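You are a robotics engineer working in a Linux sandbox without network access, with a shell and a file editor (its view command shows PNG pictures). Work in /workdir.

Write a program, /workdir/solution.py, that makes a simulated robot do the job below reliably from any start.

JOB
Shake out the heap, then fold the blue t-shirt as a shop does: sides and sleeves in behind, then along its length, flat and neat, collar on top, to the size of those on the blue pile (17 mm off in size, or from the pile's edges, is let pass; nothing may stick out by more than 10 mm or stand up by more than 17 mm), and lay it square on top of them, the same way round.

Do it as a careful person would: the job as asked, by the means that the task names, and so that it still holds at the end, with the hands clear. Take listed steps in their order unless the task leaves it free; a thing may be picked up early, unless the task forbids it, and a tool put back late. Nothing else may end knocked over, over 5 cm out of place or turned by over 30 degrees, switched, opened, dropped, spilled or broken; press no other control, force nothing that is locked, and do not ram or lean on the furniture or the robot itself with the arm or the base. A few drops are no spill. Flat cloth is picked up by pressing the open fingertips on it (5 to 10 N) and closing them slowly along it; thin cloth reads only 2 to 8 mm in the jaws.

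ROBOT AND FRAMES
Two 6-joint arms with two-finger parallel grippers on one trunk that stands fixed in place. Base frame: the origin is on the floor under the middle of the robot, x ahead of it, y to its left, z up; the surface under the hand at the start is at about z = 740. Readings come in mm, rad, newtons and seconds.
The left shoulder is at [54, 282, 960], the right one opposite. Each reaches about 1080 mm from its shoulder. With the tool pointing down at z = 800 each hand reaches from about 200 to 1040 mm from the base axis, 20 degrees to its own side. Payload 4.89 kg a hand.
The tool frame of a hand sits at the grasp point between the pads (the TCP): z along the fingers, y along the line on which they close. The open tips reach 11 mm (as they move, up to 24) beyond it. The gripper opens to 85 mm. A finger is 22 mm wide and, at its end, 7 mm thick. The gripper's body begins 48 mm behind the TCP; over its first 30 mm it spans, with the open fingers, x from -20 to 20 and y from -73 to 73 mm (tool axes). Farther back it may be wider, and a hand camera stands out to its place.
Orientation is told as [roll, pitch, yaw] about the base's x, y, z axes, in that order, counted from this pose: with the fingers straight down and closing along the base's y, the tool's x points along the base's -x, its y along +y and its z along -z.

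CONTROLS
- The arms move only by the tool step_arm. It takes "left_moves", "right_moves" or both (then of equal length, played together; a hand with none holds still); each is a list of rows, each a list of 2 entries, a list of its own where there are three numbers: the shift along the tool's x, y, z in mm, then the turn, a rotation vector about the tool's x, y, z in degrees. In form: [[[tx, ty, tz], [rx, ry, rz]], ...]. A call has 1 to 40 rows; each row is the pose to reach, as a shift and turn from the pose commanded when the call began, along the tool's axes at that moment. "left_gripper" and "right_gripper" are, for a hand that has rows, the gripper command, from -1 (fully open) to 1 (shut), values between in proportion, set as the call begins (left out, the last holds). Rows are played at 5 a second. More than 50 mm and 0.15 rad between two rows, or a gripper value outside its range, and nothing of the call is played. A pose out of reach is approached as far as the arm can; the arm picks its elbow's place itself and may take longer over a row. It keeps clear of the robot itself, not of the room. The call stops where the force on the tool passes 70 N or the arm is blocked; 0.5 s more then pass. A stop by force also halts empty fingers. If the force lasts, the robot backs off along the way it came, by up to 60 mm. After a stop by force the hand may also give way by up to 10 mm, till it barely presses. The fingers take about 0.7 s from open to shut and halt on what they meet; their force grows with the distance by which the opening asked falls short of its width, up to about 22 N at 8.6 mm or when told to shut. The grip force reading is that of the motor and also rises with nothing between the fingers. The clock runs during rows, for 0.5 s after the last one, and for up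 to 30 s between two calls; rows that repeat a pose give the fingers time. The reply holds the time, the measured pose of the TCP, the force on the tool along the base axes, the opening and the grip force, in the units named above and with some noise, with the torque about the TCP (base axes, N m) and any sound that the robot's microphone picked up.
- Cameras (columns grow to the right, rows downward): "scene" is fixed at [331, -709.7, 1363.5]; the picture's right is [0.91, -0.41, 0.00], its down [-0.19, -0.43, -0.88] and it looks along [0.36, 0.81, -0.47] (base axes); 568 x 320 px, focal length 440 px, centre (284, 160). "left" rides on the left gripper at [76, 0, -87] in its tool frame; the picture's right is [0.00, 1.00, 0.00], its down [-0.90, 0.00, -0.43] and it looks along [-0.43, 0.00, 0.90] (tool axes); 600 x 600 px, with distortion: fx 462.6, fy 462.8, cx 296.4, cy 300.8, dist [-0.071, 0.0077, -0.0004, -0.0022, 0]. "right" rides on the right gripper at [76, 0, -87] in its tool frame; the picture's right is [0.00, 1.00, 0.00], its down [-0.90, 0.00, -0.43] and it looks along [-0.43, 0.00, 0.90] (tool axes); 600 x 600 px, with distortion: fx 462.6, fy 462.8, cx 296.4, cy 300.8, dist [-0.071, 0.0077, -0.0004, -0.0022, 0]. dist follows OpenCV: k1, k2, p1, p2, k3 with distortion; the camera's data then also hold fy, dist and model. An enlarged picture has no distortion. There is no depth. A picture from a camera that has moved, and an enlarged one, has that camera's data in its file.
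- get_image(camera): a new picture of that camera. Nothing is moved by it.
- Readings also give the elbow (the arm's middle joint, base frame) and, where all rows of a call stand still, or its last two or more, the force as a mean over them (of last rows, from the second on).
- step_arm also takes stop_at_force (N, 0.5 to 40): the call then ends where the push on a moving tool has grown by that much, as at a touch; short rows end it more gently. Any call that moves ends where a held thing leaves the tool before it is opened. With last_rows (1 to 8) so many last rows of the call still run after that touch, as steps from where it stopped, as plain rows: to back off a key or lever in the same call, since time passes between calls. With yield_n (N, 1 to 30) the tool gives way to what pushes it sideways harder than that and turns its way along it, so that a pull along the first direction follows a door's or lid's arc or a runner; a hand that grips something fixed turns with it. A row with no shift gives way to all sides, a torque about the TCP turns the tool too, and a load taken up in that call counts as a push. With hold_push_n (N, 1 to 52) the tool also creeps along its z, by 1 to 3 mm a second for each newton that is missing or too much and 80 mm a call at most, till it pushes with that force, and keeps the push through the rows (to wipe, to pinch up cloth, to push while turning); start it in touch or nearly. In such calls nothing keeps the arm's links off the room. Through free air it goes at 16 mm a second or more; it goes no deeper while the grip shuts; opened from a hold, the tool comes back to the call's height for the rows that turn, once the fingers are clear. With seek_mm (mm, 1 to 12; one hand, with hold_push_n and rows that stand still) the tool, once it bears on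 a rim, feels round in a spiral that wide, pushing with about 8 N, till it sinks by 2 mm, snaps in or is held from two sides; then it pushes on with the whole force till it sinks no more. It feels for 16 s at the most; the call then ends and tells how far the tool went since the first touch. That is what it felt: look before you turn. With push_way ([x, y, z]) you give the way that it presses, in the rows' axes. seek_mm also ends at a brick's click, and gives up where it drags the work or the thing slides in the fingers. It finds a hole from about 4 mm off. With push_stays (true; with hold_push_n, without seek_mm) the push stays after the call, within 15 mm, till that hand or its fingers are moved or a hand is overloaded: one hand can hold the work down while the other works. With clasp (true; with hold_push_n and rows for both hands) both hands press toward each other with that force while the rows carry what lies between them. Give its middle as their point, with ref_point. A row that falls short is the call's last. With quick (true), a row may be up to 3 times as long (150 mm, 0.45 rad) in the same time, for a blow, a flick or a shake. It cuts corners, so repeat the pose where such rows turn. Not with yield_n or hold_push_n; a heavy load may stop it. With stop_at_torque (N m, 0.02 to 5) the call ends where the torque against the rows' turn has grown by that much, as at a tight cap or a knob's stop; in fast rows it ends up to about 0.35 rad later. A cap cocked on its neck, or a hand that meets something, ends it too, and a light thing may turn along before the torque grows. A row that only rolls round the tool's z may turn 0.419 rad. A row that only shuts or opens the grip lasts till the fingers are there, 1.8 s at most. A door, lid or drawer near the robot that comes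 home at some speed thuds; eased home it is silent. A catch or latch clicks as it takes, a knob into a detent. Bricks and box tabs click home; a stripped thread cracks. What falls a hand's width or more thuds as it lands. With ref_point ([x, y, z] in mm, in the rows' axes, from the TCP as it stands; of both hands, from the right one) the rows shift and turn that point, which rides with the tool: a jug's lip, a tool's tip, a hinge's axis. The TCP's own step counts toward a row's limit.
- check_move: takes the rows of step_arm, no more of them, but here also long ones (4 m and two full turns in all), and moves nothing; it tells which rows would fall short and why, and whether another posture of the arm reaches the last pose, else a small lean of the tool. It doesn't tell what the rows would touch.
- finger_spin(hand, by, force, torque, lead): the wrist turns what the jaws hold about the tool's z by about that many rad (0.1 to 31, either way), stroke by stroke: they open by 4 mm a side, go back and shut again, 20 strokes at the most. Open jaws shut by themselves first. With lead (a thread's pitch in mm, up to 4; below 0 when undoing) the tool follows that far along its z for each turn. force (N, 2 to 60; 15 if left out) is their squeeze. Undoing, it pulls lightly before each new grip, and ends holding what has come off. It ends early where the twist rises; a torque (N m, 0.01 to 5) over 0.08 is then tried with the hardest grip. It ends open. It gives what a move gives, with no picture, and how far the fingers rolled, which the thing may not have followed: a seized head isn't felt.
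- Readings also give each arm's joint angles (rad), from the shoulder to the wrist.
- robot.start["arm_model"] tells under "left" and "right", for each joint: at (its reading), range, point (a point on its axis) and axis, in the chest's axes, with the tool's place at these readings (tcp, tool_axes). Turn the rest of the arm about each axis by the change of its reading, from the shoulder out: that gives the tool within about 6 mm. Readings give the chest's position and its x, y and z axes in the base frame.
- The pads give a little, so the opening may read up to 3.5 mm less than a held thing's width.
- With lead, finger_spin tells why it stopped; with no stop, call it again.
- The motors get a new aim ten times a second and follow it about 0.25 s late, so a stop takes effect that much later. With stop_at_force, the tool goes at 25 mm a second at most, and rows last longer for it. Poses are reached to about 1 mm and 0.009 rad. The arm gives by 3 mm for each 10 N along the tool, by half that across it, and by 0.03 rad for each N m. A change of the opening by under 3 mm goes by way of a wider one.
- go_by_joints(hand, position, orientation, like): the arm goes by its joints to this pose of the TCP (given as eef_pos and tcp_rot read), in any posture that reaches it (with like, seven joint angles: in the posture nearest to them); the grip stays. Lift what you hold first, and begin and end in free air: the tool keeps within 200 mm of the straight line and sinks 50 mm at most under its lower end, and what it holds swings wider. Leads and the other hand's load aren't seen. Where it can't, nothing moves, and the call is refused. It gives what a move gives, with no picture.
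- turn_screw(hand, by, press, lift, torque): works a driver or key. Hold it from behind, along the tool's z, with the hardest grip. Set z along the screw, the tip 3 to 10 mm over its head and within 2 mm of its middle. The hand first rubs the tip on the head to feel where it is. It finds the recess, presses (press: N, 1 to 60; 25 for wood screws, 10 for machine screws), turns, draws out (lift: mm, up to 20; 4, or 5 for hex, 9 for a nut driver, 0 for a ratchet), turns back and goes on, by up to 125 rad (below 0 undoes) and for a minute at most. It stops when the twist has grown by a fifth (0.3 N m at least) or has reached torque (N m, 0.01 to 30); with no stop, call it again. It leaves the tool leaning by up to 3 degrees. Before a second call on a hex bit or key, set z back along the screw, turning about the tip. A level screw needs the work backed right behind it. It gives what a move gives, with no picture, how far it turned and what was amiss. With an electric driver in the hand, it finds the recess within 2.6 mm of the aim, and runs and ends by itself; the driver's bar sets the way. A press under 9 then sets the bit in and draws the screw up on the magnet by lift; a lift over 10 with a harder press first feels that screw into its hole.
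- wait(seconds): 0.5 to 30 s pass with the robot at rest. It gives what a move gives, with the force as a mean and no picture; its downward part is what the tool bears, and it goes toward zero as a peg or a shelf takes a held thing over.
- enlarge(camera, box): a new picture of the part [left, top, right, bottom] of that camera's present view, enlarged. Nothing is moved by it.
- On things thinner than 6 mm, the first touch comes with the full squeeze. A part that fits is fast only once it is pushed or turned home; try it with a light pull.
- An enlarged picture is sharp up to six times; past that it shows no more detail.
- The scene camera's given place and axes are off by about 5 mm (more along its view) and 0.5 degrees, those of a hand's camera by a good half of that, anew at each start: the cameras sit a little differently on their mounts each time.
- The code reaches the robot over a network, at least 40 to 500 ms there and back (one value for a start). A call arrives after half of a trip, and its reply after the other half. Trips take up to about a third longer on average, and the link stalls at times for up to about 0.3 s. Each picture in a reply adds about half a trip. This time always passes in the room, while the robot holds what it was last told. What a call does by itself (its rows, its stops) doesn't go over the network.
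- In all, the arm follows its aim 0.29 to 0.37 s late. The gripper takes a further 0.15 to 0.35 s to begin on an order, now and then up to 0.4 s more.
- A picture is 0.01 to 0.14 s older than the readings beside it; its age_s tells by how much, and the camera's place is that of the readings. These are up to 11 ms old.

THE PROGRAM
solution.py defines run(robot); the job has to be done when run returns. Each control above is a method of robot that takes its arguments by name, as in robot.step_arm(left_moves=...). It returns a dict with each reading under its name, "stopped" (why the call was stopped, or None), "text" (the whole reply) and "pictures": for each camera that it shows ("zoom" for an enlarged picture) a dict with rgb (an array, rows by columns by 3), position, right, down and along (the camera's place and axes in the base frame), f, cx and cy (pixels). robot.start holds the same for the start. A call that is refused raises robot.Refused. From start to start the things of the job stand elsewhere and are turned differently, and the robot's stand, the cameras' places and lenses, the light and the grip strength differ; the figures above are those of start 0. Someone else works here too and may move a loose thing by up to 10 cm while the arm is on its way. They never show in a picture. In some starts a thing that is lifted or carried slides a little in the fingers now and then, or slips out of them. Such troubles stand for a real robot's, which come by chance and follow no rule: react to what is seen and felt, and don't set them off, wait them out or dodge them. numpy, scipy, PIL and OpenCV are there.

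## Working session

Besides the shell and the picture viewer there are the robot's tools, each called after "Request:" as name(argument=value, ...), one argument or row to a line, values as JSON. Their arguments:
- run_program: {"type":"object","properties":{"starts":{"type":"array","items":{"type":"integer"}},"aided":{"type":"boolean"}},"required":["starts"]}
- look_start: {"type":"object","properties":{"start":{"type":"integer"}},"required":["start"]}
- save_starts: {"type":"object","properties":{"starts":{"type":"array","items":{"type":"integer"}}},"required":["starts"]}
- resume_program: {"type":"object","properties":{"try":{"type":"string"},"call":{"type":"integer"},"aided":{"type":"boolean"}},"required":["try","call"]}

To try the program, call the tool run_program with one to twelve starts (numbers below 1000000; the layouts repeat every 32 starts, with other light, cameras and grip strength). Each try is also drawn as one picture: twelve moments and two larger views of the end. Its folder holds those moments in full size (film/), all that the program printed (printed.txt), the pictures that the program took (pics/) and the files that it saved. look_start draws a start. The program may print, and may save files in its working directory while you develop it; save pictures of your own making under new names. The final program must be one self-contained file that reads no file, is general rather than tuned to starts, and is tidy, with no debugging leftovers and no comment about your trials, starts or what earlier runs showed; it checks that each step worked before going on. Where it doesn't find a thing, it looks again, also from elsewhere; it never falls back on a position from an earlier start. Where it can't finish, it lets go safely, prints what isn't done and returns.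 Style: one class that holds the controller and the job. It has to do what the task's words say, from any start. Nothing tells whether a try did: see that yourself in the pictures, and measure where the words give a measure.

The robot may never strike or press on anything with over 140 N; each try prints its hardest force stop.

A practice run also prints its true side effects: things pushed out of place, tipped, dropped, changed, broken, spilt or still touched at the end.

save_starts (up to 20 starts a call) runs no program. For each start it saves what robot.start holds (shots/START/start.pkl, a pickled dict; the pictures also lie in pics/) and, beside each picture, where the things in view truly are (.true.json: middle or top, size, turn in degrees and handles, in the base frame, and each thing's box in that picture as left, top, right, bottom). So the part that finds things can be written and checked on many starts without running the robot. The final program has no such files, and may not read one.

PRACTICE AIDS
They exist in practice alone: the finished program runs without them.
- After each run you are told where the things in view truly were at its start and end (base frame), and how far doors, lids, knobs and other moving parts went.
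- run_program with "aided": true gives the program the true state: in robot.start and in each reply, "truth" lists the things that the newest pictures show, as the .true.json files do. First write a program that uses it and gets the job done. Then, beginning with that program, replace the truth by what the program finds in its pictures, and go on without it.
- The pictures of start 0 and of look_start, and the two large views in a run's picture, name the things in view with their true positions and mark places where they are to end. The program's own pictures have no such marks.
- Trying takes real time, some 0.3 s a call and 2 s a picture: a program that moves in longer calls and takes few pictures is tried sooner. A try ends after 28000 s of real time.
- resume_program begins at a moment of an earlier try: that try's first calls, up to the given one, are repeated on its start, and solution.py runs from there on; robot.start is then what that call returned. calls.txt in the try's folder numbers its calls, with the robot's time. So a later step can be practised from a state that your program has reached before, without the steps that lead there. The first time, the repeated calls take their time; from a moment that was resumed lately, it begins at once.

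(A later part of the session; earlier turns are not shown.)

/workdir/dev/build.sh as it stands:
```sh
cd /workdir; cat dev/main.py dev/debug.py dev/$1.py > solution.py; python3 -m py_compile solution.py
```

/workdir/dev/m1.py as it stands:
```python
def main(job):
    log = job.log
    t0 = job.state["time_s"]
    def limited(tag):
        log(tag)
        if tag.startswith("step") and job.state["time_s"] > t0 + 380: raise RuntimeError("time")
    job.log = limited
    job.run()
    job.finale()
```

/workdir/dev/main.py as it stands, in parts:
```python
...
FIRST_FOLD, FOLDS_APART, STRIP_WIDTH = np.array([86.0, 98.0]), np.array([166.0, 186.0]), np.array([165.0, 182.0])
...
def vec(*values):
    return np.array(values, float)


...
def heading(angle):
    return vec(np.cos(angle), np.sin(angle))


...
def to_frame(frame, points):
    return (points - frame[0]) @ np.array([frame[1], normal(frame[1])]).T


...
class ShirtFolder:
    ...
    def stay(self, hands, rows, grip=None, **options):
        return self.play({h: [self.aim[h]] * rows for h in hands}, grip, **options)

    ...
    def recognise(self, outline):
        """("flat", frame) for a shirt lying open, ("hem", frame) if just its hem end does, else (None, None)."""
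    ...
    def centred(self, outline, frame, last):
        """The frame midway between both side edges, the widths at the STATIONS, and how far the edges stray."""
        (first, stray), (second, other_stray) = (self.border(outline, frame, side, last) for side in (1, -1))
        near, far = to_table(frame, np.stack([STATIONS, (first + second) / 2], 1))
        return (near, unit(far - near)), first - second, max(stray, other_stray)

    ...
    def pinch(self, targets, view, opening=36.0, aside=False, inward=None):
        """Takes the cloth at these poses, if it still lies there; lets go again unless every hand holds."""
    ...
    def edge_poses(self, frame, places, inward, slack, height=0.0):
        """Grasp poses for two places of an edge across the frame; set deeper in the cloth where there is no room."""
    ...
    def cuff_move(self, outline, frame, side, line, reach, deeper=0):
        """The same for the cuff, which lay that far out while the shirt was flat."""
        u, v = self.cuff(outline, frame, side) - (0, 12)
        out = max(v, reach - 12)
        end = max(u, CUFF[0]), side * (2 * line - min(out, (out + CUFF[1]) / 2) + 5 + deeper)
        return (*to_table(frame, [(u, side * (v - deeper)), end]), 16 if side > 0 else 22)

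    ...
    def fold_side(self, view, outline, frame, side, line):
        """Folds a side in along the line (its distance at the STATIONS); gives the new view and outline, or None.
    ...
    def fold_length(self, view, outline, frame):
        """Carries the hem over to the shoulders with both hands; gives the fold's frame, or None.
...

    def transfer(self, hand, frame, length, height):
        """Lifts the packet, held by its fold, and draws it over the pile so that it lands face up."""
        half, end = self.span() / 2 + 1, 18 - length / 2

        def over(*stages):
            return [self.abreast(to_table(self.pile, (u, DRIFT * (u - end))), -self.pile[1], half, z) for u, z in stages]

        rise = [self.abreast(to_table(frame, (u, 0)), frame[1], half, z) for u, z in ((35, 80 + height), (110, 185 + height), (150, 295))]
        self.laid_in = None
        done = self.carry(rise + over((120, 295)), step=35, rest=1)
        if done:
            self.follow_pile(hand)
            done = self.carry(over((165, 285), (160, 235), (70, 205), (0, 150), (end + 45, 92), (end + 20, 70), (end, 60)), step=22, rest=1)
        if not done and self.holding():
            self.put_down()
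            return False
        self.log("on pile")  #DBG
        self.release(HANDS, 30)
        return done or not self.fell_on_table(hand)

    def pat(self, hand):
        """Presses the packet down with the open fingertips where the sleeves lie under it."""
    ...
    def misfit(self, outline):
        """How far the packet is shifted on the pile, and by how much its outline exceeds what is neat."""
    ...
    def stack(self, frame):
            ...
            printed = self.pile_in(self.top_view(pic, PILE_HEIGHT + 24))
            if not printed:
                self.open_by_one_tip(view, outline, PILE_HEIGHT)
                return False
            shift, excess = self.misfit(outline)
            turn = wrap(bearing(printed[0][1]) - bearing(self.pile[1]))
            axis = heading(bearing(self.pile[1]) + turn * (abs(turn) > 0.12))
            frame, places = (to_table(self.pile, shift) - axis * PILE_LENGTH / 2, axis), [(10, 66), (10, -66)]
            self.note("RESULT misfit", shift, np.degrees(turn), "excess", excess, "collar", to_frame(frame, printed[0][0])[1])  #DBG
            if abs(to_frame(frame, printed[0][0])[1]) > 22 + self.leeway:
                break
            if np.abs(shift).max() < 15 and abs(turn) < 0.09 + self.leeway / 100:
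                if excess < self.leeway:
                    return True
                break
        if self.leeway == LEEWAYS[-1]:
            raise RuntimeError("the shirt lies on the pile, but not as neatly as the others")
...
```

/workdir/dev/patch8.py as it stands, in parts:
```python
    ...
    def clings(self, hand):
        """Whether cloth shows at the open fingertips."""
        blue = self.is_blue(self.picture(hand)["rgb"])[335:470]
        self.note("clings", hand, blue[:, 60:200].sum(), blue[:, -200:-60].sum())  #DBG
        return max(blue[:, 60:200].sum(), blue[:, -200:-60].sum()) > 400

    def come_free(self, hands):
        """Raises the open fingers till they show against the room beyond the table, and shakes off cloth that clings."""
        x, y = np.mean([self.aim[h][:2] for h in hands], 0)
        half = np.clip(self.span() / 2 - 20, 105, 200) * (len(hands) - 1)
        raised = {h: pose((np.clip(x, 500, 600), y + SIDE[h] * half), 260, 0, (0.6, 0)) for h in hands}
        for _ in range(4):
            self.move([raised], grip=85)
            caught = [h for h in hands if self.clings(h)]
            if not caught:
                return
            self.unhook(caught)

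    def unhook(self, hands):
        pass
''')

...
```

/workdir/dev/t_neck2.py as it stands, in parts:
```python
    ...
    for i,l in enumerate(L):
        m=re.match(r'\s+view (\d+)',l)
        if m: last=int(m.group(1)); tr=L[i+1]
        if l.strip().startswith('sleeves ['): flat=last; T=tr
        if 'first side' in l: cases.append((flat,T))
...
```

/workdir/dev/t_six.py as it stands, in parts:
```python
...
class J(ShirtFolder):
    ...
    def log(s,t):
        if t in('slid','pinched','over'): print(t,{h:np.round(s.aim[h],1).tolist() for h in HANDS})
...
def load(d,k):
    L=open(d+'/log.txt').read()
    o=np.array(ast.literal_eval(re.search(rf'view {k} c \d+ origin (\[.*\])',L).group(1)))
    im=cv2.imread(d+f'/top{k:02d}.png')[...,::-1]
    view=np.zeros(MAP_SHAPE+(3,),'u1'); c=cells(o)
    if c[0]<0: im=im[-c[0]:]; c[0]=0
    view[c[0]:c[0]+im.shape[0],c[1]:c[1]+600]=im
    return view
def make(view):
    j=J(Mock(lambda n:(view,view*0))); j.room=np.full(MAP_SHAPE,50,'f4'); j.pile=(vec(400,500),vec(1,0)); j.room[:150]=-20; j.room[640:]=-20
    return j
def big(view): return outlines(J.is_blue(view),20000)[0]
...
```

View /workdir/view/m.png

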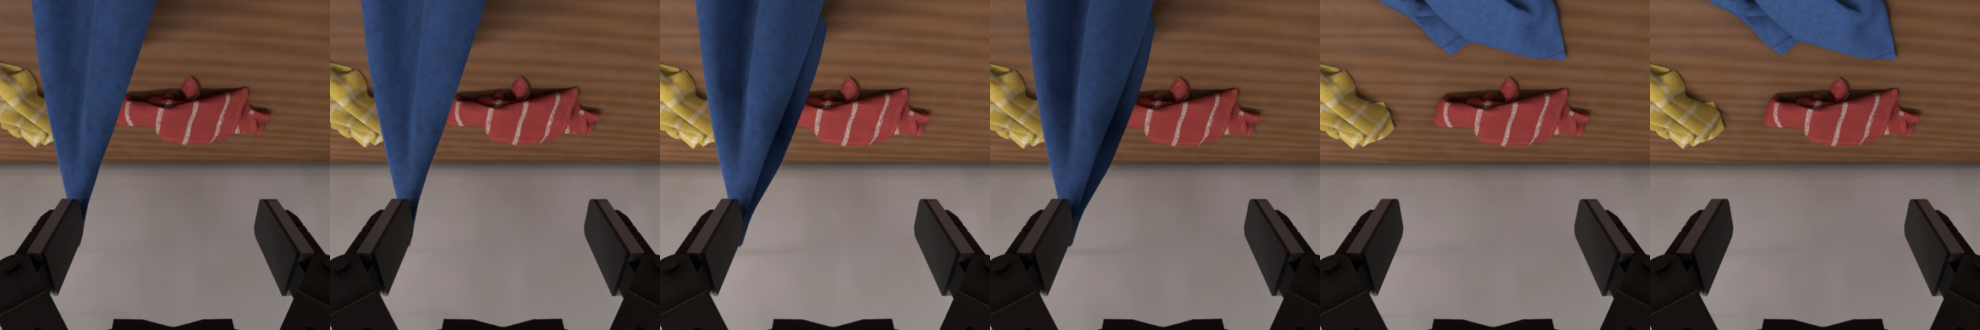

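```bash
cd /workdir && python3 - <<'EOF'
s=open('dev/patch8.py').read()
s=s.replace('''            self.unhook(caught)

    def unhook(self, hands):
        pass
''','''            for grip in (0, 85):
                self.stay(caught, 1, grip=grip)
''').replace("and shakes off cloth that clings.","and works the jaws if cloth clings.")
open('dev/patch8.py','w').write(s)
EOF
python3 dev/patch8.py && python3 - <<'EOF'
import cv2,glob,numpy as np,json
out=[]
for d in sorted(glob.glob('runs/02[4-7]_start*')):
    for cam in ('left','right'):
        fs=sorted(glob.glob(d+f'/pics/*_{cam}.png'))
        # survey picture: first picture after the start
        for f in fs[1:2]:
            im=cv2.imread(f)[...,::-1].astype(float)
            j=json.load(open(f[:-4]+'.json'))
            # rays that miss the table beyond x=1050
            v,u=np.indices((600,600)); 
            ray=np.array(j['along'])+((u-j['cx'])/j['f'])[...,None]*np.array(j['right'])+((v-j['cy'])/j['f'])[...,None]*np.array(j['down'])
            p=np.array(j['position']); t=(740-p[2])/ray[...,2]; X=p[0]+t*ray[...,0]
            m=(X>1060)&(u>200)&(u<400)&(v<560)
            if m.sum()>500:
                c=np.median(im[m],0); r,g,b=im[m].T
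                out.append((c[2]/c[0],d[-12:],cam,c,((b>1.15*r+3)&(b>1.04*g)).mean()))
out.sort(key=lambda o:-o[0]); print(len(out))
for o in out[:8]+out[-2:]: print(o)
EOF
```

```text
96
(np.float64(1.032967032967033), '025_start103', 'left', array([182., 182., 188.]), np.float64(0.0))
(np.float64(1.0133333333333334), '027_start167', 'left', array([150., 152., 152.]), np.float64(0.0))
(np.float64(1.0), '025_start103', 'right', array([137., 134., 137.]), np.float64(0.0))
(np.float64(0.9847328244274809), '027_start175', 'left', array([131., 132., 129.]), np.float64(0.0))
(np.float64(0.9797297297297297), '027_start175', 'right', array([148., 149., 145.]), np.float64(0.0))
(np.float64(0.975609756097561), '025_start105', 'right', array([164., 161., 160.]), np.float64(0.0))
(np.float64(0.9751552795031055), '026_start131', 'left', array([161., 165., 157.]), np.float64(0.0))
(np.float64(0.967741935483871), '/024_start71', 'left', array([155., 153., 150.]), np.float64(0.0))
(np.float64(0.7340425531914894), '027_start161', 'right', array([188., 162., 138.]), np.float64(0.0))
(np.float64(0.7214285714285714), '025_start100', 'right', array([140., 116., 101.]), np.float64(0.0))
```

```bash
cd /workdir && sed 's/t0 + 380/t0 + 740/' dev/m1.py > dev/m2.py && grep -v '#DBG' dev/main.py > dev/tidy.py && python3 -m py_compile dev/tidy.py && grep -nE "self\.(log|note|show_|heard|profile)" dev/tidy.py; python3 -m pyflakes dev/tidy.py 2>&1 | head; awk 'length>135' dev/tidy.py | wc -l; cat dev/mock.py | head -70; cat dev/t_seven.py | head -50
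```

```text
python3.13: No module named pyflakes
5
"""Kinematic stand-in: checks row limits and shows stored top views."""
import sys,os,pickle,json,cv2,numpy as np
from scipy.spatial.transform import Rotation as R
sys.path.insert(0,'/workdir/dev'); from off import load
DOWN=np.diag([-1.,1,-1])
class Refused(Exception): pass
class Mock:
    Refused=Refused
    def __init__(s,world):
        s.start=pickle.load(open('/workdir/shots/9/start.pkl','rb')); s.st=dict(s.start); s.world=world; s.t=0; s.rel=0
        s.P={h:np.array(s.start[h+'_eef_pos'],float) for h in('left','right')}; s.F={h:DOWN.copy() for h in s.P}; s.yaw={h:0. for h in s.P}
    def step_arm(s,**k):
        st=dict(s.st); st['stopped']=None; st['text']=''; rel=False
        for h in s.P:
            if h+'_moves' not in k: continue
            rows=k[h+'_moves']; assert 1<=len(rows)<=40
            p0,F0=s.P[h].copy(),s.F[h].copy(); lim=3 if k.get('quick') else 1
            if 'stop_at_force' in k: rows=rows[:max(1,len(rows)-1)]
            for t,r in rows:
                p=p0+F0@np.array(t); F=F0@R.from_rotvec(r,degrees=True).as_matrix()
                d=R.from_matrix(F@s.F[h].T).as_rotvec()
                assert np.linalg.norm(p-s.P[h])<=50*lim and np.linalg.norm(d)<=.15*lim,(h,np.linalg.norm(p-s.P[h]),d)
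                s.yaw[h]+=d[2]; s.P[h],s.F[h]=p,F
            st[h+'_eef_pos']=s.P[h].tolist(); st[h+'_tcp_rot']=R.from_matrix(s.F[h]@DOWN.T).as_euler('xyz').tolist()
            st[h+'_joint angles']=[0]*6+[s.yaw[h]*(1 if h=='left' else -1)]
            st[h+'_ft_force']=[0,0,6 if 'hold_push_n' in k else 0]
            if h+'_gripper' in k:
                w=max(3,(1-k[h+'_gripper'])*42.5)
                if st[h+'_grip_width']<5<w: rel=True
                st[h+'_grip_width']=w; st[h+'_finger_force']=20
        s.rel+=rel; s.t+=.2*len(rows)+.8; st['time_s']=s.t
        if 'stop_at_force' in k: st['stopped']='touch'
        s.st=st; return st
    def get_image(s,camera):
        F,P=s.F[camera],s.P[camera]
        pic=dict(position=P+F@[76,0,-87],right=F@[0,1,0],down=F@[-.902,0,-.431],along=F@[-.431,0,.902],f=462.6,cx=296.4,cy=300.8)
        v,u=np.indices((600,600)); d=((u-pic['cx'])/pic['f'])[...,None]*pic['right']+((v-pic['cy'])/pic['f'])[...,None]*pic['down']+pic['along']
        def hit(z):
            g=pic['position']+d*((z-pic['position'][2])/d[...,2])[...,None]; return (g[...,1]+1100).astype('f4'),(g[...,0]-100).astype('f4')
        low,high=s.world(s.rel)
        a=cv2.remap(low,*hit(744),cv2.INTER_LINEAR); b=cv2.remap(high,*hit(778),cv2.INTER_LINEAR)
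        pic['rgb']=np.where(cv2.erode(b,np.ones((3,3)))>0,b,a)
        return dict(s.st,pictures={camera:pic})
import sys; sys.path.insert(0,'dev')
from t_six import *
ims=[]
for s,k,last in ((135,3,'hem'),(141,3,'hem'),(133,10,'hem'),(128,3,'hem'),(135,6,'hem'),(135,11,'hem'),(133,3,'tips'),(141,5,'hem')):
    d=f'runs/026_start{s}'; L=open(d+'/log.txt').read(); view=load(d,k); ol=big(view); j=make(view); j.log=lambda *a:None
    m=re.search(r"'collar far': \(\[([-\d.]+), ([-\d.]+)\], (-?\d+)\)",L); spot=(vec(float(m[1]),float(m[2])),heading(np.radians(float(m[3])))); j.laid_in=(to_table(spot,(25,0)),spot[1])
    m=re.search(r'survey pile \[\s*([-\d.]+)\s+([-\d.]+)\s*\] ([-\d.]+)',L); j.pile=(vec(float(m[1]),float(m[2])),heading(np.radians(float(m[3]))))
    got=[]; j.pinch=lambda t,*a,**k:(got.append(t),True)[1]; j.holding=lambda h=HANDS:list(h)
    state,frame=j.recognise(ol)
    if not frame and last=='hem': frame=j.as_laid(ol)
    guess=frame or j.laid_in; yoke=j.find_yoke(ol,guess)
    print(s,k,state,bool(frame),bool(yoke),j.next_step(view,ol,frame,yoke,['none',last]))
    im=view[...,::-1].copy()
    if frame: cv2.polylines(im,[cells(to_table(frame,mirrored(BODY+SLEEVE+YOKE)))[:,::-1].copy()],1,(0,0,255),1)
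    for q in got[0].values():
        p=cells(q[:2]); y=axes(q)[:2,1]*18; cv2.line(im,tuple((p-y).astype(int)[::-1].tolist()),tuple((p+y).astype(int)[::-1].tolist()),(0,255,255),3)
    c=cells(ol.mean(0)); ims.append(cv2.resize(cv2.copyMakeBorder(im,300,300,300,300,0)[c[0]+20:c[0]+580,c[1]+20:c[1]+580],(340,340)))
j.pile=(vec(400,-50),heading(.2)); j.pat('right'); print(j.toward_neck(big(load('runs/026_start132',5)),j.recognise(big(load('runs/026_start132',5)))[1]))
cv2.imwrite('view/m.png',np.vstack([np.hstack(ims[:4]),np.hstack(ims[4:])]))
```

```bash
cd /workdir && cat dev/t_six.py | head -24; cat > dev/t_eight.py <<'EOF'
import sys; sys.path.insert(0,'dev')
from t_six import *
import glob,json
def pile_of(L):
    m=re.findall(r'\n\s+pile \[\s*([-\d.]+)\s+([-\d.]+)\s*\] ([-\d.]+)',L) or re.findall(r'survey pile \[\s*([-\d.]+)\s+([-\d.]+)\s*\] ([-\d.]+)',L)
    m=m[0]; return (vec(float(m[0]),float(m[1])),heading(np.radians(float(m[2]))))
for d in sorted(glob.glob('runs/027_start*')):
    L=open(d+'/log.txt').read(); last=None; sel={}
    for l in L.split('\n'):
        m=re.match(r'\s+view (\d+)',l)
        if m: last=int(m[1])
        for key in ('sleeves [','widths','packet','RESULT misfit'):
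            if l.strip().startswith(key) and (key=='sleeves [' and 'widths' not in sel or key not in sel): sel[key]=last
    if 'RESULT misfit' not in sel: continue
    view=load(d,sel['RESULT misfit']); ol=big(view); j=make(view); j.log=lambda *a:None; j.pile=pile_of(L)
    print(d[-3:],j.misfit(ol))
    if d.endswith('161') or d.endswith('175') or d.endswith('164'):
        view=load(d,sel['sleeves [']); ol=big(view); j=make(view); j.log=lambda *a:None; j.pile=pile_of(L); j.find_shirt=lambda *a:(view,ol)
        j.still_there=lambda *a:True
        fr=j.recognise(ol)[1]
        print(' side',bool(j.fold_side(view,ol,fr,1,FIRST_FOLD)),bool(j.fold_side(view,ol,fr,-1,FIRST_FOLD)))
        print(' cuff',[np.round(to_frame(fr,np.array(j.cuff_move(ol,fr,1,98,236,dd)[:2]))).tolist() for dd in (0,15,30)])
        view=load(d,sel['widths']); ol=big(view); j=make(view); j.log=lambda *a:None; j.pile=pile_of(L); j.still_there=lambda *a:True
        fold=j.fold_length(view,ol,j.centred(ol,fr,375)[0]); print(' fold',fold)
        j.pinch(j.edge_poses(fold,[(10,66),(10,-66)],1,0.0,8),view,46); print(' transfer',j.transfer('right',fold,217,0)); j.pat('right')
EOF
python3 dev/t_eight.py 2>&1 | grep -v "clings\|changed" | cut -c1-200
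```

```text
import sys,glob,re,cv2,numpy as np,pickle,ast
src=open('dev/main.py').read(); exec(src)
class J(ShirtFolder):
    def note(s,*a): print('   ',*[np.round(x,1) if isinstance(x,(float,np.ndarray,np.floating)) else x for x in a])
    def log(s,t):
        if t in('slid','pinched','over'): print(t,{h:np.round(s.aim[h],1).tolist() for h in HANDS})
    def heard(s,x): pass
    def hanging(s): pass
    def show_view(s,*a): pass
    def still_there(s,*a): return True
sys.path.insert(0,'dev')
from mock import Mock
def load(d,k):
    L=open(d+'/log.txt').read()
    o=np.array(ast.literal_eval(re.search(rf'view {k} c \d+ origin (\[.*\])',L).group(1)))
    im=cv2.imread(d+f'/top{k:02d}.png')[...,::-1]
    view=np.zeros(MAP_SHAPE+(3,),'u1'); c=cells(o)
    if c[0]<0: im=im[-c[0]:]; c[0]=0
    view[c[0]:c[0]+im.shape[0],c[1]:c[1]+600]=im
    return view
def make(view):
    j=J(Mock(lambda n:(view,view*0))); j.room=np.full(MAP_SHAPE,50,'f4'); j.pile=(vec(400,500),vec(1,0)); j.room[:150]=-20; j.room[640:]=-20
    return j
def big(view): return outlines(J.is_blue(view),20000)[0]
    RESULT edges [2.6 1.6] [4.3 1.3] bulge 3.4 proud 7.6 width 184.9
161 (array([-1.73445646,  0.24921998]), np.float64(-6.602961067332487))
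    fit 1.0 1.0
 side True True
 cuff [[[321.0, 233.0], [321.0, -27.0]], [[321.0, 218.0], [321.0, -12.0]], [[321.0, 203.0], [321.0, 3.0]]]
    hem fold [np.float64(210.4640434827772), np.float64(205.42800511555834)] 427.6 drawn 30.0 [np.float64(13.836970593918124), np.float64(17.187405539816837)]
 fold (array([ 517.31846308, -385.46968634]), array([-0.94951696, -0.31371571]))
 transfer True
    RESULT edges [11.9  3.3] [1.8 1. ] bulge 2.4 proud 11.9 width 186.4
164 (array([10.11045543,  2.34477605]), np.float64(-4.076033583756228))
    fit 1.0 1.0
 side True True
 cuff [[[325.0, 242.0], [325.0, -32.0]], [[325.0, 227.0], [325.0, -17.0]], [[325.0, 212.0], [325.0, -2.0]]]
    hem fold [np.float64(207.68201371093883), np.float64(209.4090009778044)] 429.3 drawn 30.0 [np.float64(9.769309121284266), np.float64(16.16393176511508)]
 fold (array([ 519.41047591, -433.46876945]), array([-0.97262339, -0.23238705]))
 transfer True
    RESULT edges [5.9 3.9] [ 3.3 11.3] bulge 5.4 proud 16.7 width 197.1
165 (array([ 2.52609662, -7.40240922]), np.float64(0.667138315223653))
    RESULT edges [ 6.3 -2.2] [2.5 3.3] bulge 3.5 proud 6.3 width 183.1
167 (array([ 3.72684361, -3.26228272]), np.float64(-6.530908908866039))
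    RESULT edges [4.5 5.9] [2.6 9.1] bulge 7.9 proud 13.8 width 197.1
169 (array([ 1.83182332, -3.19539934]), np.float64(-2.10035906598425))
    RESULT edges [14.7  7.9] [-1.3  8.6] bulge 4.1 proud 14.7 width 198.5
170 (array([14.66394869, -0.61583716]), np.float64(-1.336051308469166))
    RESULT edges [ 9.7 -2.2] [7.9 7.2] bulge 5.6 proud 12.5 width 187.1
174 (array([ 1.76525212, -7.22782409]), np.float64(-0.40506518401505787))
    RESULT edges [ 2.8 -5.1] [2.5 3.7] bulge 1.7 proud 7.9 width 180.6
175 (array([ 0.26368319, -3.67390696]), np.float64(-8.127856812219264))
    fit 0.9 1.0
 side False True
 cuff [[[319.0, 209.0], [319.0, -23.0]], [[319.0, 194.0], [319.0, -8.0]], [[319.0, 179.0], [319.0, 7.0]]]
    hem fold [np.float64(211.3606269137764), np.float64(203.19133674727405)] 426.9 drawn 30.0 [np.float64(12.752671862527166), np.float64(20.202073129760777)]
 fold (array([ 525.55604414, -343.2541589 ]), array([-0.88257014, -0.47018076]))
 transfer True
```

```bash
cd /workdir && cp dev/main.py dev/main_v9.py && bash dev/build.sh m2
```

```text
(no output)
```

Request:
run_program(
  starts=[16,17,18,19,20,21,22,23,24,25,26,27],
  aided=false,
)

```text
start 16: the program ran to its end; ended at 513 s after 235 calls; force stops 0; side effects: none; picture: runs/030_start16/film.png
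truly, at the start (base frame, mm): blue t-shirt middle [727.0, -54.0, 768.0], its own corners (two of the hem, then the upper outer ends) [[661.0, -48.0, 742.0], [705.0, -129.0, 742.0], [740.0, -150.0, 741.0], [669.0, 19.0, 741.0]], the middle of its top edge [828.0, -57.0, 742.0], 20% lying open; brass press cap middle [574.0, 175.0, 757.0], turned 90.0 degrees; steel piston middle [659.0, 180.0, 755.0], turned 90.0 degrees; three-legged press stand middle [588.0, 325.0, 787.0], turned -90.0 degrees; press crank middle [484.0, 176.0, 765.0], turned -90.0 degrees; leaflet middle [833.0, 325.0, 873.0], turned -90.0 degrees; threaded spindle middle [394.0, 200.0, 796.0], turned 90.0 degrees; red tea towel middle [809.0, -341.0, 760.0], its own corners [[735.0, -352.0, 741.0], [830.0, -455.0, 741.0], [864.0, -275.0, 767.0], [818.0, -196.0, 741.0]], 19% lying open; wide-holed die middle [394.0, 279.0, 763.0], turned 90.0 degrees; brass thumb nut middle [474.0, 385.0, 747.0], turned 90.0 degrees; wooden die board middle [394.0, 325.0, 758.0], turned -90.0 degrees; fine-holed die middle [394.0, 361.0, 763.0], turned 90.0 degrees; yellow napkin middle [803.0, -626.0, 760.0], its own corners [[786.0, -558.0, 741.0], [846.0, -655.0, 741.0], [844.0, -715.0, 741.0], [718.0, -603.0, 741.0]], 23% lying open; rice dough roll middle [509.0, 480.0, 771.0], turned 90.0 degrees; folded blue t-shirt middle [413.0, -119.0, 771.0], turned -101.0 degrees; folded blue t-shirt middle [423.0, -121.0, 750.0], turned -104.0 degrees
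truly, at the end (base frame, mm): blue t-shirt middle [404.0, -104.0, 795.0], its own corners (two of the hem, then the upper outer ends) [[508.0, -64.0, 785.0], [467.0, -156.0, 788.0], [451.0, -63.0, 796.0], [422.0, -168.0, 798.0]], the middle of its top edge [524.0, -119.0, 783.0], 28% lying open; tiffin fork middle [456.0, 618.0, 811.0], turned -90.0 degrees; rice dough roll middle [509.0, 480.0, 771.0], turned 90.0 degrees; star die middle [394.0, 443.0, 763.0], turned 90.0 degrees; wooden cutlery block middle [424.0, 620.0, 758.0], turned -90.0 degrees; fine-holed die middle [394.0, 361.0, 763.0], turned 90.0 degrees; small steel saucer middle [509.0, 480.0, 745.0], turned 90.0 degrees; brass thumb nut middle [474.0, 385.0, 747.0], turned 90.0 degrees; three-legged press stand middle [588.0, 325.0, 787.0], turned -90.0 degrees

start 17: the program ran to its end; ended at 829 s after 422 calls; force stops 0; side effects: none; picture: runs/030_start17/film.png
truly, at the start (base frame, mm): blue t-shirt middle [781.0, -28.0, 768.0], its own corners (two of the hem, then the upper outer ends) [[718.0, -9.0, 742.0], [746.0, -97.0, 742.0], [776.0, -124.0, 741.0], [738.0, 55.0, 741.0]], the middle of its top edge [881.0, -49.0, 742.0], 20% lying open; threaded spindle middle [444.0, 200.0, 796.0], turned 90.0 degrees; press crank middle [534.0, 176.0, 765.0], turned -90.0 degrees; brass press cap middle [624.0, 175.0, 757.0], turned 90.0 degrees; three-legged press stand middle [638.0, 325.0, 787.0], turned -90.0 degrees; wide-holed die middle [444.0, 279.0, 763.0], turned 90.0 degrees; steel piston middle [709.0, 180.0, 755.0], turned 90.0 degrees; wooden die board middle [444.0, 325.0, 758.0], turned -90.0 degrees; fine-holed die middle [444.0, 361.0, 763.0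], turned 90.0 degrees; red tea towel middle [859.0, -342.0, 760.0], its own corners [[785.0, -352.0, 741.0], [880.0, -455.0, 741.0], [914.0, -275.0, 767.0], [868.0, -196.0, 741.0]], 19% lying open; brass thumb nut middle [524.0, 385.0, 747.0], turned 90.0 degrees; folded blue t-shirt middle [475.0, -118.0, 771.0], turned -75.0 degrees; folded blue t-shirt middle [485.0, -105.0, 750.0], turned -78.0 degrees; yellow napkin middle [852.0, -627.0, 760.0], its own corners [[836.0, -558.0, 741.0], [895.0, -655.0, 741.0], [893.0, -716.0, 741.0], [768.0, -603.0, 741.0]], 23% lying open
truly, at the end (base frame, mm): blue t-shirt middle [469.0, -116.0, 794.0], its own corners (two of the hem, then the upper outer ends) [[554.0, -55.0, 786.0], [562.0, -139.0, 788.0], [487.0, -64.0, 796.0], [510.0, -135.0, 789.0]], the middle of its top edge [587.0, -102.0, 783.0], 29% lying open

start 18: the program ran to its end; ended at 782 s after 385 calls; force stops 0; side effects: none; picture: runs/030_start18/film.png
truly, at the start (base frame, mm): blue t-shirt middle [757.0, -67.0, 768.0], its own corners (two of the hem, then the upper outer ends) [[694.0, -50.0, 742.0], [724.0, -137.0, 742.0], [755.0, -164.0, 741.0], [712.0, 15.0, 741.0]], the middle of its top edge [857.0, -86.0, 742.0], 20% lying open; three-legged press stand middle [638.0, 325.0, 787.0], turned -90.0 degrees; leaflet middle [883.0, 325.0, 873.0], turned -90.0 degrees; steel piston middle [709.0, 180.0, 755.0], turned 90.0 degrees; brass press cap middle [624.0, 175.0, 757.0], turned 90.0 degrees; folded blue t-shirt middle [464.0, -134.0, 771.0], turned -87.0 degrees; folded blue t-shirt middle [474.0, -128.0, 750.0], turned -90.0 degrees; press crank middle [534.0, 176.0, 765.0], turned -90.0 degrees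; brass thumb nut middle [524.0, 385.0, 747.0], turned 90.0 degrees; threaded spindle middle [444.0, 200.0, 796.0], turned 90.0 degrees; rice dough roll middle [559.0, 480.0, 771.0], turned 90.0 degrees; wide-holed die middle [444.0, 279.0, 763.0], turned 90.0 degrees; small steel saucer middle [559.0, 480.0, 745.0], turned 90.0 degrees; fine-holed die middle [444.0, 361.0, 763.0], turned 90.0 degrees; wooden die board middle [444.0, 325.0, 758.0], turned -90.0 degrees; star die middle [444.0, 443.0, 763.0], turned 90.0 degrees
truly, at the end (base frame, mm): blue t-shirt middle [446.0, -123.0, 794.0], its own corners (two of the hem, then the upper outer ends) [[551.0, -88.0, 786.0], [518.0, -160.0, 790.0], [464.0, -77.0, 795.0], [471.0, -168.0, 793.0]], the middle of its top edge [569.0, -112.0, 788.0], 28% lying open; tiffin fork middle [506.0, 618.0, 811.0], turned -90.0 degrees; star die middle [444.0, 443.0, 763.0], turned 90.0 degrees; rice dough roll middle [559.0, 480.0, 771.0], turned 90.0 degrees; fine-holed die middle [444.0, 361.0, 763.0], turned 90.0 degrees; wooden cutlery block middle [474.0, 620.0, 758.0], turned -90.0 degrees; brass thumb nut middle [524.0, 385.0, 747.0], turned 90.0 degrees; small steel saucer middle [559.0, 480.0, 745.0], turned 90.0 degrees

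start 19: the program ran to its end; ended at 798 s after 335 calls; force stops 0; side effects: none; picture: runs/030_start19/film.png
truly, at the start (base frame, mm): blue t-shirt middle [788.0, -98.0, 768.0], its own corners (two of the hem, then the upper outer ends) [[723.0, -98.0, 742.0], [774.0, -174.0, 742.0], [810.0, -192.0, 741.0], [724.0, -31.0, 741.0]], the middle of its top edge [890.0, -91.0, 742.0], 21% lying open; three-legged press stand middle [638.0, 275.0, 787.0], turned -90.0 degrees; brass press cap middle [624.0, 125.0, 757.0], turned 90.0 degrees; threaded spindle middle [444.0, 150.0, 796.0], turned 90.0 degrees; press crank middle [534.0, 126.0, 765.0], turned -90.0 degrees; steel piston middle [709.0, 130.0, 755.0], turned 90.0 degrees; folded blue t-shirt middle [462.0, -213.0, 771.0], turned -84.0 degrees; folded blue t-shirt middle [474.0, -205.0, 750.0], turned -87.0 degrees; wide-holed die middle [444.0, 229.0, 763.0], turned 90.0 degrees; leaflet middle [883.0, 275.0, 873.0], turned -90.0 degrees; brass thumb nut middle [524.0, 335.0, 747.0], turned 90.0 degrees; wooden die board middle [444.0, 275.0, 758.0], turned -90.0 degrees; red tea towel middle [859.0, -391.0, 760.0], its own corners [[786.0, -401.0, 741.0], [880.0, -505.0, 741.0], [914.0, -325.0, 767.0], [868.0, -246.0, 741.0]], 19% lying open; small steel saucer middle [559.0, 430.0, 745.0], turned 90.0 degrees
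truly, at the end (base frame, mm): blue t-shirt middle [516.0, -558.0, 746.0], its own corners (two of the hem, then the upper outer ends) [[656.0, -333.0, 742.0], [769.0, -617.0, 752.0], [497.0, -761.0, 745.0], [322.0, -390.0, 747.0]], the middle of its top edge [362.0, -650.0, 742.0], 87% lying open

start 20: the program ran to its end; ended at 389 s after 182 calls; force stops 0; side effects: none; picture: runs/030_start20/film.png
truly, at the start (base frame, mm): blue t-shirt middle [748.0, -48.0, 768.0], its own corners (two of the hem, then the upper outer ends) [[685.0, -31.0, 742.0], [715.0, -118.0, 742.0], [746.0, -145.0, 741.0], [703.0, 34.0, 741.0]], the middle of its top edge [848.0, -67.0, 742.0], 20% lying open; threaded spindle middle [394.0, 200.0, 796.0], turned 90.0 degrees; red tea towel middle [809.0, -342.0, 760.0], its own corners [[735.0, -352.0, 741.0], [830.0, -455.0, 741.0], [864.0, -275.0, 767.0], [818.0, -196.0, 741.0]], 19% lying open; three-legged press stand middle [588.0, 325.0, 787.0], turned -90.0 degrees; brass press cap middle [574.0, 175.0, 757.0], turned 90.0 degrees; press crank middle [484.0, 176.0, 765.0], turned -90.0 degrees; steel piston middle [659.0, 180.0, 755.0], turned 90.0 degrees; wide-holed die middle [394.0, 279.0, 763.0], turned 90.0 degrees; yellow napkin middle [802.0, -627.0, 760.0], its own corners [[786.0, -558.0, 741.0], [845.0, -655.0, 741.0], [843.0, -716.0, 741.0], [718.0, -603.0, 741.0]], 23% lying open; wooden die board middle [394.0, 325.0, 758.0], turned -90.0 degrees; fine-holed die middle [394.0, 361.0, 763.0], turned 90.0 degrees; brass thumb nut middle [474.0, 385.0, 747.0], turned 90.0 degrees; leaflet middle [833.0, 325.0, 873.0], turned -90.0 degrees; rice dough roll middle [509.0, 480.0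, 771.0], turned 90.0 degrees; star die middle [394.0, 443.0, 763.0], turned 90.0 degrees
truly, at the end (base frame, mm): blue t-shirt middle [415.0, -108.0, 794.0], its own corners (two of the hem, then the upper outer ends) [[516.0, -72.0, 790.0], [489.0, -143.0, 791.0], [460.0, -61.0, 795.0], [447.0, -141.0, 792.0]], the middle of its top edge [534.0, -107.0, 783.0], 28% lying open; tiffin fork middle [456.0, 618.0, 811.0], turned -90.0 degrees; rice dough roll middle [509.0, 480.0, 771.0], turned 90.0 degrees; star die middle [394.0, 443.0, 763.0], turned 90.0 degrees; wooden cutlery block middle [424.0, 620.0, 758.0], turned -90.0 degrees; fine-holed die middle [394.0, 361.0, 763.0], turned 90.0 degrees; small steel saucer middle [509.0, 480.0, 745.0], turned 90.0 degrees; brass thumb nut middle [474.0, 385.0, 747.0], turned 90.0 degrees; three-legged press stand middle [588.0, 325.0, 787.0], turned -90.0 degrees

start 21: the program ran to its end; ended at 347 s after 176 calls; force stops 0; side effects: none; picture: runs/030_start21/film.png
truly, at the start (base frame, mm): blue t-shirt middle [763.0, 77.0, 768.0], its own corners (two of the hem, then the upper outer ends) [[699.0, 91.0, 742.0], [732.0, 6.0, 742.0], [764.0, -20.0, 741.0], [715.0, 157.0, 741.0]], the middle of its top edge [864.0, 61.0, 742.0], 21% lying open; threaded spindle middle [444.0, 300.0, 796.0], turned 90.0 degrees; folded blue t-shirt middle [475.0, -57.0, 771.0], turned -70.0 degrees; press crank middle [534.0, 276.0, 765.0], turned -90.0 degrees; three-legged press stand middle [638.0, 425.0, 787.0], turned -90.0 degrees; brass press cap middle [624.0, 275.0, 757.0], turned 90.0 degrees; folded blue t-shirt middle [484.0, -47.0, 750.0], turned -73.0 degrees; wide-holed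 die middle [444.0, 379.0, 763.0], turned 90.0 degrees; steel piston middle [709.0, 280.0, 755.0], turned 90.0 degrees; wooden die board middle [444.0, 425.0, 758.0], turned -90.0 degrees; fine-holed die middle [444.0, 461.0, 763.0], turned 90.0 degrees; brass thumb nut middle [524.0, 485.0, 747.0], turned 90.0 degrees; star die middle [444.0, 543.0, 763.0], turned 90.0 degrees; rice dough roll middle [559.0, 580.0, 771.0], turned 90.0 degrees; leaflet middle [883.0, 425.0, 873.0], turned -90.0 degrees; small steel saucer middle [559.0, 580.0, 745.0], turned 90.0 degrees
truly, at the end (base frame, mm): blue t-shirt middle [461.0, -60.0, 793.0], its own corners (two of the hem, then the upper outer ends) [[534.0, 11.0, 786.0], [558.0, -65.0, 786.0], [463.0, -11.0, 796.0], [504.0, -79.0, 790.0]], the middle of its top edge [575.0, -22.0, 783.0], 29% lying open; threaded spindle middle [444.0, 300.0, 796.0], turned 90.0 degrees; wooden die board middle [444.0, 425.0, 758.0], turned -90.0 degrees

start 22: the program ran to its end; ended at 459 s after 228 calls; force stops 0; side effects: none; picture: runs/030_start22/film.png
truly, at the start (base frame, mm): blue t-shirt middle [728.0, 90.0, 768.0], its own corners (two of the hem, then the upper outer ends) [[667.0, 112.0, 742.0], [689.0, 23.0, 742.0], [717.0, -6.0, 741.0], [691.0, 175.0, 741.0]], the middle of its top edge [826.0, 62.0, 742.0], 20% lying open; threaded spindle middle [394.0, 350.0, 796.0], turned 90.0 degrees; press crank middle [484.0, 326.0, 765.0], turned -90.0 degrees; brass press cap middle [574.0, 325.0, 757.0], turned 90.0 degrees; red tea towel middle [809.0, -192.0, 760.0], its own corners [[735.0, -202.0, 741.0], [830.0, -305.0, 741.0], [864.0, -125.0, 767.0], [818.0, -46.0, 741.0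]], 19% lying open; three-legged press stand middle [588.0, 475.0, 787.0], turned -90.0 degrees; wide-holed die middle [394.0, 429.0, 763.0], turned 90.0 degrees; steel piston middle [659.0, 330.0, 755.0], turned 90.0 degrees; folded blue t-shirt middle [427.0, 8.0, 771.0], turned -78.0 degrees; wooden die board middle [394.0, 475.0, 758.0], turned -90.0 degrees; folded blue t-shirt middle [437.0, 21.0, 750.0], turned -81.0 degrees; fine-holed die middle [394.0, 511.0, 763.0], turned 90.0 degrees; brass thumb nut middle [474.0, 535.0, 747.0], turned 90.0 degrees; yellow napkin middle [802.0, -477.0, 760.0], its own corners [[786.0, -408.0, 741.0], [845.0, -505.0, 741.0], [843.0, -566.0, 741.0], [718.0, -453.0, 741.0]], 23% lying open
truly, at the end (base frame, mm): blue t-shirt middle [413.0, 8.0, 793.0], its own corners (two of the hem, then the upper outer ends) [[491.0, 62.0, 792.0], [509.0, -23.0, 790.0], [447.0, 56.0, 795.0], [468.0, -7.0, 786.0]], the middle of its top edge [534.0, 21.0, 784.0], 29% lying open; threaded spindle middle [394.0, 350.0, 796.0], turned 90.0 degrees; wide-holed die middle [394.0, 429.0, 763.0], turned 90.0 degrees; wooden die board middle [394.0, 475.0, 758.0], turned -90.0 degrees; press crank middle [484.0, 326.0, 765.0], turned -90.0 degrees

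start 23: the program ran to its end; ended at 801 s after 358 calls; force stops 0; side effects: none; picture: runs/030_start23/film.png
truly, at the start (base frame, mm): blue t-shirt middle [819.0, -86.0, 768.0], its own corners (two of the hem, then the upper outer ends) [[754.0, -74.0, 742.0], [791.0, -158.0, 742.0], [824.0, -182.0, 741.0], [767.0, -8.0, 741.0]], the middle of its top edge [920.0, -96.0, 742.0], 20% lying open; threaded spindle middle [494.0, 150.0, 796.0], turned 90.0 degrees; wide-holed die middle [494.0, 229.0, 763.0], turned 90.0 degrees; press crank middle [584.0, 126.0, 765.0], turned -90.0 degrees; three-legged press stand middle [688.0, 275.0, 787.0], turned -90.0 degrees; fine-holed die middle [494.0, 311.0, 763.0], turned 90.0 degrees; wooden die board middle [494.0, 275.0, 758.0], turned -90.0 degrees; red tea towel middle [909.0, -391.0, 760.0], its own corners [[836.0, -401.0, 741.0], [930.0, -505.0, 741.0], [964.0, -325.0, 767.0], [918.0, -245.0, 741.0]], 19% lying open; brass press cap middle [674.0, 125.0, 757.0], turned 90.0 degrees; brass thumb nut middle [574.0, 335.0, 747.0], turned 90.0 degrees; star die middle [494.0, 393.0, 763.0], turned 90.0 degrees; folded blue t-shirt middle [494.0, -107.0, 771.0], turned -88.0 degrees; steel piston middle [759.0, 130.0, 755.0], turned 90.0 degrees; rice dough roll middle [609.0, 430.0, 771.0], turned 90.0 degrees; folded blue t-shirt middle [504.0, -102.0, 750.0], turned -91.0 degrees; small steel saucer middle [609.0, 430.0, 745.0], turned 90.0 degrees
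truly, at the end (base frame, mm): blue t-shirt middle [640.0, -487.0, 748.0], its own corners (two of the hem, then the upper outer ends) [[733.0, -233.0, 743.0], [527.0, -316.0, 742.0], [523.0, -642.0, 745.0], [577.0, -533.0, 752.0]], the middle of its top edge [740.0, -647.0, 749.0], 67% lying open

start 24: the program ran to its end; ended at 855 s after 408 calls; force stops 0; side effects: none; picture: runs/030_start24/film.png
truly, at the start (base frame, mm): blue t-shirt middle [720.0, -41.0, 768.0], its own corners (two of the hem, then the upper outer ends) [[658.0, -17.0, 742.0], [679.0, -106.0, 742.0], [707.0, -136.0, 741.0], [683.0, 45.0, 741.0]], the middle of its top edge [817.0, -70.0, 742.0], 21% lying open; brass press cap middle [574.0, 175.0, 757.0], turned 90.0 degrees; steel piston middle [659.0, 180.0, 755.0], turned 90.0 degrees; three-legged press stand middle [588.0, 325.0, 787.0], turned -90.0 degrees; press crank middle [484.0, 176.0, 765.0], turned -90.0 degrees; threaded spindle middle [394.0, 200.0, 796.0], turned 90.0 degrees; leaflet middle [833.0, 325.0, 873.0], turned -90.0 degrees; wide-holed die middle [394.0, 279.0, 763.0], turned 90.0 degrees; folded blue t-shirt middle [425.0, -154.0, 771.0], turned -88.0 degrees; brass thumb nut middle [474.0, 385.0, 747.0], turned 90.0 degrees; wooden die board middle [394.0, 325.0, 758.0], turned -90.0 degrees; fine-holed die middle [394.0, 361.0, 763.0], turned 90.0 degrees; folded blue t-shirt middle [435.0, -149.0, 750.0], turned -91.0 degrees; rice dough roll middle [509.0, 480.0, 771.0], turned 90.0 degrees; red tea towel middle [809.0, -341.0, 760.0], its own corners [[735.0, -352.0, 741.0], [830.0, -455.0, 741.0], [864.0, -275.0, 767.0], [818.0, -196.0, 741.0]], 19% lying open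; small steel saucer middle [509.0, 480.0, 745.0], turned 90.0 degrees
truly, at the end (base frame, mm): blue t-shirt middle [409.0, -147.0, 794.0], its own corners (two of the hem, then the upper outer ends) [[516.0, -102.0, 791.0], [489.0, -169.0, 789.0], [420.0, -109.0, 799.0], [433.0, -196.0, 798.0]], the middle of its top edge [520.0, -140.0, 783.0], 26% lying open; tiffin fork middle [456.0, 618.0, 811.0], turned -90.0 degrees; rice dough roll middle [509.0, 480.0, 771.0], turned 90.0 degrees; star die middle [394.0, 443.0, 763.0], turned 90.0 degrees; fine-holed die middle [394.0, 361.0, 763.0], turned 90.0 degrees; wooden cutlery block middle [424.0, 620.0, 758.0], turned -90.0 degrees; small steel saucer middle [509.0, 480.0, 745.0], turned 90.0 degrees; brass thumb nut middle [474.0, 385.0, 747.0], turned 90.0 degrees; three-legged press stand middle [588.0, 325.0, 787.0], turned -90.0 degrees

start 25: the program ran to its end; ended at 395 s after 193 calls; force stops 0; side effects: none; picture: runs/030_start25/film.png
truly, at the start (base frame, mm): blue t-shirt middle [783.0, 79.0, 768.0], its own corners (two of the hem, then the upper outer ends) [[722.0, 103.0, 742.0], [742.0, 13.0, 742.0], [769.0, -17.0, 741.0], [747.0, 165.0, 741.0]], the middle of its top edge [880.0, 49.0, 742.0], 20% lying open; three-legged press stand middle [638.0, 425.0, 787.0], turned -90.0 degrees; folded blue t-shirt middle [471.0, -68.0, 771.0], turned -89.0 degrees; brass press cap middle [624.0, 275.0, 757.0], turned 90.0 degrees; red tea towel middle [859.0, -242.0, 760.0], its own corners [[785.0, -252.0, 741.0], [880.0, -355.0, 741.0], [914.0, -175.0, 767.0], [868.0, -96.0, 741.0]], 19% lying open; folded blue t-shirt middle [481.0, -65.0, 750.0], turned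 -92.0 degrees; threaded spindle middle [444.0, 300.0, 796.0], turned 90.0 degrees; steel piston middle [709.0, 280.0, 755.0], turned 90.0 degrees; press crank middle [534.0, 276.0, 765.0], turned -90.0 degrees; leaflet middle [883.0, 425.0, 873.0], turned -90.0 degrees; wide-holed die middle [444.0, 379.0, 763.0], turned 90.0 degrees; brass thumb nut middle [524.0, 485.0, 747.0], turned 90.0 degrees; fine-holed die middle [444.0, 461.0, 763.0], turned 90.0 degrees; wooden die board middle [444.0, 425.0, 758.0], turned -90.0 degrees; rice dough roll middle [559.0, 580.0, 771.0], turned 90.0 degrees; small steel saucer middle [559.0, 580.0, 745.0], turned 90.0 degrees
truly, at the end (base frame, mm): blue t-shirt middle [453.0, -59.0, 793.0], its own corners (two of the hem, then the upper outer ends) [[550.0, -35.0, 789.0], [542.0, -83.0, 788.0], [478.0, -14.0, 799.0], [467.0, -99.0, 792.0]], the middle of its top edge [572.0, -63.0, 783.0], 27% lying open; fine-holed die middle [444.0, 461.0, 763.0], turned 90.0 degrees; star die middle [444.0, 543.0, 763.0], turned 90.0 degrees; tiffin fork middle [506.0, 718.0, 811.0], turned -90.0 degrees; threaded spindle middle [444.0, 300.0, 796.0], turned 90.0 degrees; wide-holed die middle [444.0, 379.0, 763.0], turned 90.0 degrees; rice dough roll middle [559.0, 580.0, 771.0], turned 90.0 degrees; wooden die board middle [444.0, 425.0, 758.0], turned -90.0 degrees; brass thumb nut middle [524.0, 485.0, 747.0], turned 90.0 degrees; three-legged press stand middle [638.0, 425.0, 787.0], turned -90.0 degrees; small steel saucer middle [559.0, 580.0, 745.0], turned 90.0 degrees

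start 26: the program ran to its end; ended at 762 s after 328 calls; force stops 0; side effects: none; picture: runs/030_start26/film.png
truly, at the start (base frame, mm): blue t-shirt middle [759.0, -88.0, 768.0], its own corners (two of the hem, then the upper outer ends) [[693.0, -82.0, 742.0], [738.0, -162.0, 742.0], [772.0, -183.0, 741.0], [700.0, -15.0, 741.0]], the middle of its top edge [860.0, -90.0, 742.0], 20% lying open; red tea towel middle [809.0, -392.0, 760.0], its own corners [[735.0, -402.0, 741.0], [830.0, -505.0, 741.0], [864.0, -325.0, 767.0], [818.0, -246.0, 741.0]], 19% lying open; three-legged press stand middle [588.0, 275.0, 787.0], turned -90.0 degrees; brass press cap middle [574.0, 125.0, 757.0], turned 90.0 degrees; press crank middle [484.0, 126.0, 765.0], turned -90.0 degrees; steel piston middle [659.0, 130.0, 755.0], turned 90.0 degrees; leaflet middle [833.0, 275.0, 873.0], turned -90.0 degrees; brass thumb nut middle [474.0, 335.0, 747.0], turned 90.0 degrees; wooden die board middle [394.0, 275.0, 758.0], turned -90.0 degrees; yellow napkin middle [802.0, -677.0, 760.0], its own corners [[786.0, -608.0, 741.0], [845.0, -705.0, 741.0], [843.0, -766.0, 741.0], [718.0, -653.0, 741.0]], 23% lying open; folded blue t-shirt middle [418.0, -192.0, 771.0], turned -97.0 degrees; rice dough roll middle [509.0, 430.0, 771.0], turned 90.0 degrees; folded blue t-shirt middle [428.0, -195.0, 750.0], turned -100.0 degrees; small steel saucer middle [509.0, 430.0, 745.0], turned 90.0 degrees
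truly, at the end (base frame, mm): blue t-shirt middle [475.0, -556.0, 746.0], its own corners (two of the hem, then the upper outer ends) [[619.0, -339.0, 750.0], [737.0, -613.0, 743.0], [437.0, -751.0, 741.0], [296.0, -386.0, 741.0]], the middle of its top edge [335.0, -634.0, 742.0], 86% lying open

start 27: the program ran to its end; ended at 667 s after 343 calls; force stops 0; side effects: none; picture: runs/030_start27/film.png
truly, at the start (base frame, mm): blue t-shirt middle [791.0, -21.0, 768.0], its own corners (two of the hem, then the upper outer ends) [[730.0, 4.0, 742.0], [748.0, -86.0, 742.0], [775.0, -117.0, 741.0], [757.0, 66.0, 741.0]], the middle of its top edge [887.0, -54.0, 742.0], 20% lying open; red tea towel middle [859.0, -341.0, 760.0], its own corners [[785.0, -351.0, 741.0], [880.0, -455.0, 741.0], [914.0, -275.0, 767.0], [868.0, -196.0, 741.0]], 19% lying open; threaded spindle middle [444.0, 200.0, 796.0], turned 90.0 degrees; press crank middle [534.0, 176.0, 765.0], turned -90.0 degrees; brass press cap middle [624.0, 175.0, 757.0], turned 90.0 degrees; three-legged press stand middle [638.0, 325.0, 787.0], turned -90.0 degrees; wide-holed die middle [444.0, 279.0, 763.0], turned 90.0 degrees; folded blue t-shirt middle [475.0, -132.0, 771.0], turned -88.0 degrees; folded blue t-shirt middle [485.0, -128.0, 750.0], turned -91.0 degrees; wooden die board middle [444.0, 325.0, 758.0], turned -90.0 degrees; fine-holed die middle [444.0, 361.0, 763.0], turned 90.0 degrees; steel piston middle [709.0, 180.0, 755.0], turned 90.0 degrees; brass thumb nut middle [524.0, 385.0, 747.0], turned 90.0 degrees; yellow napkin middle [853.0, -626.0, 760.0], its own corners [[836.0, -558.0, 741.0], [896.0, -655.0, 741.0], [894.0, -715.0, 741.0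], [768.0, -603.0, 741.0]], 23% lying open; star die middle [444.0, 443.0, 763.0], turned 90.0 degrees; rice dough roll middle [559.0, 480.0, 771.0], turned 90.0 degrees
truly, at the end (base frame, mm): blue t-shirt middle [459.0, -129.0, 793.0], its own corners (two of the hem, then the upper outer ends) [[547.0, -95.0, 795.0], [553.0, -152.0, 786.0], [478.0, -94.0, 795.0], [476.0, -173.0, 790.0]], the middle of its top edge [578.0, -121.0, 783.0], 27% lying open; star die middle [444.0, 443.0, 763.0], turned 90.0 degrees; fine-holed die middle [444.0, 361.0, 763.0], turned 90.0 degrees
```

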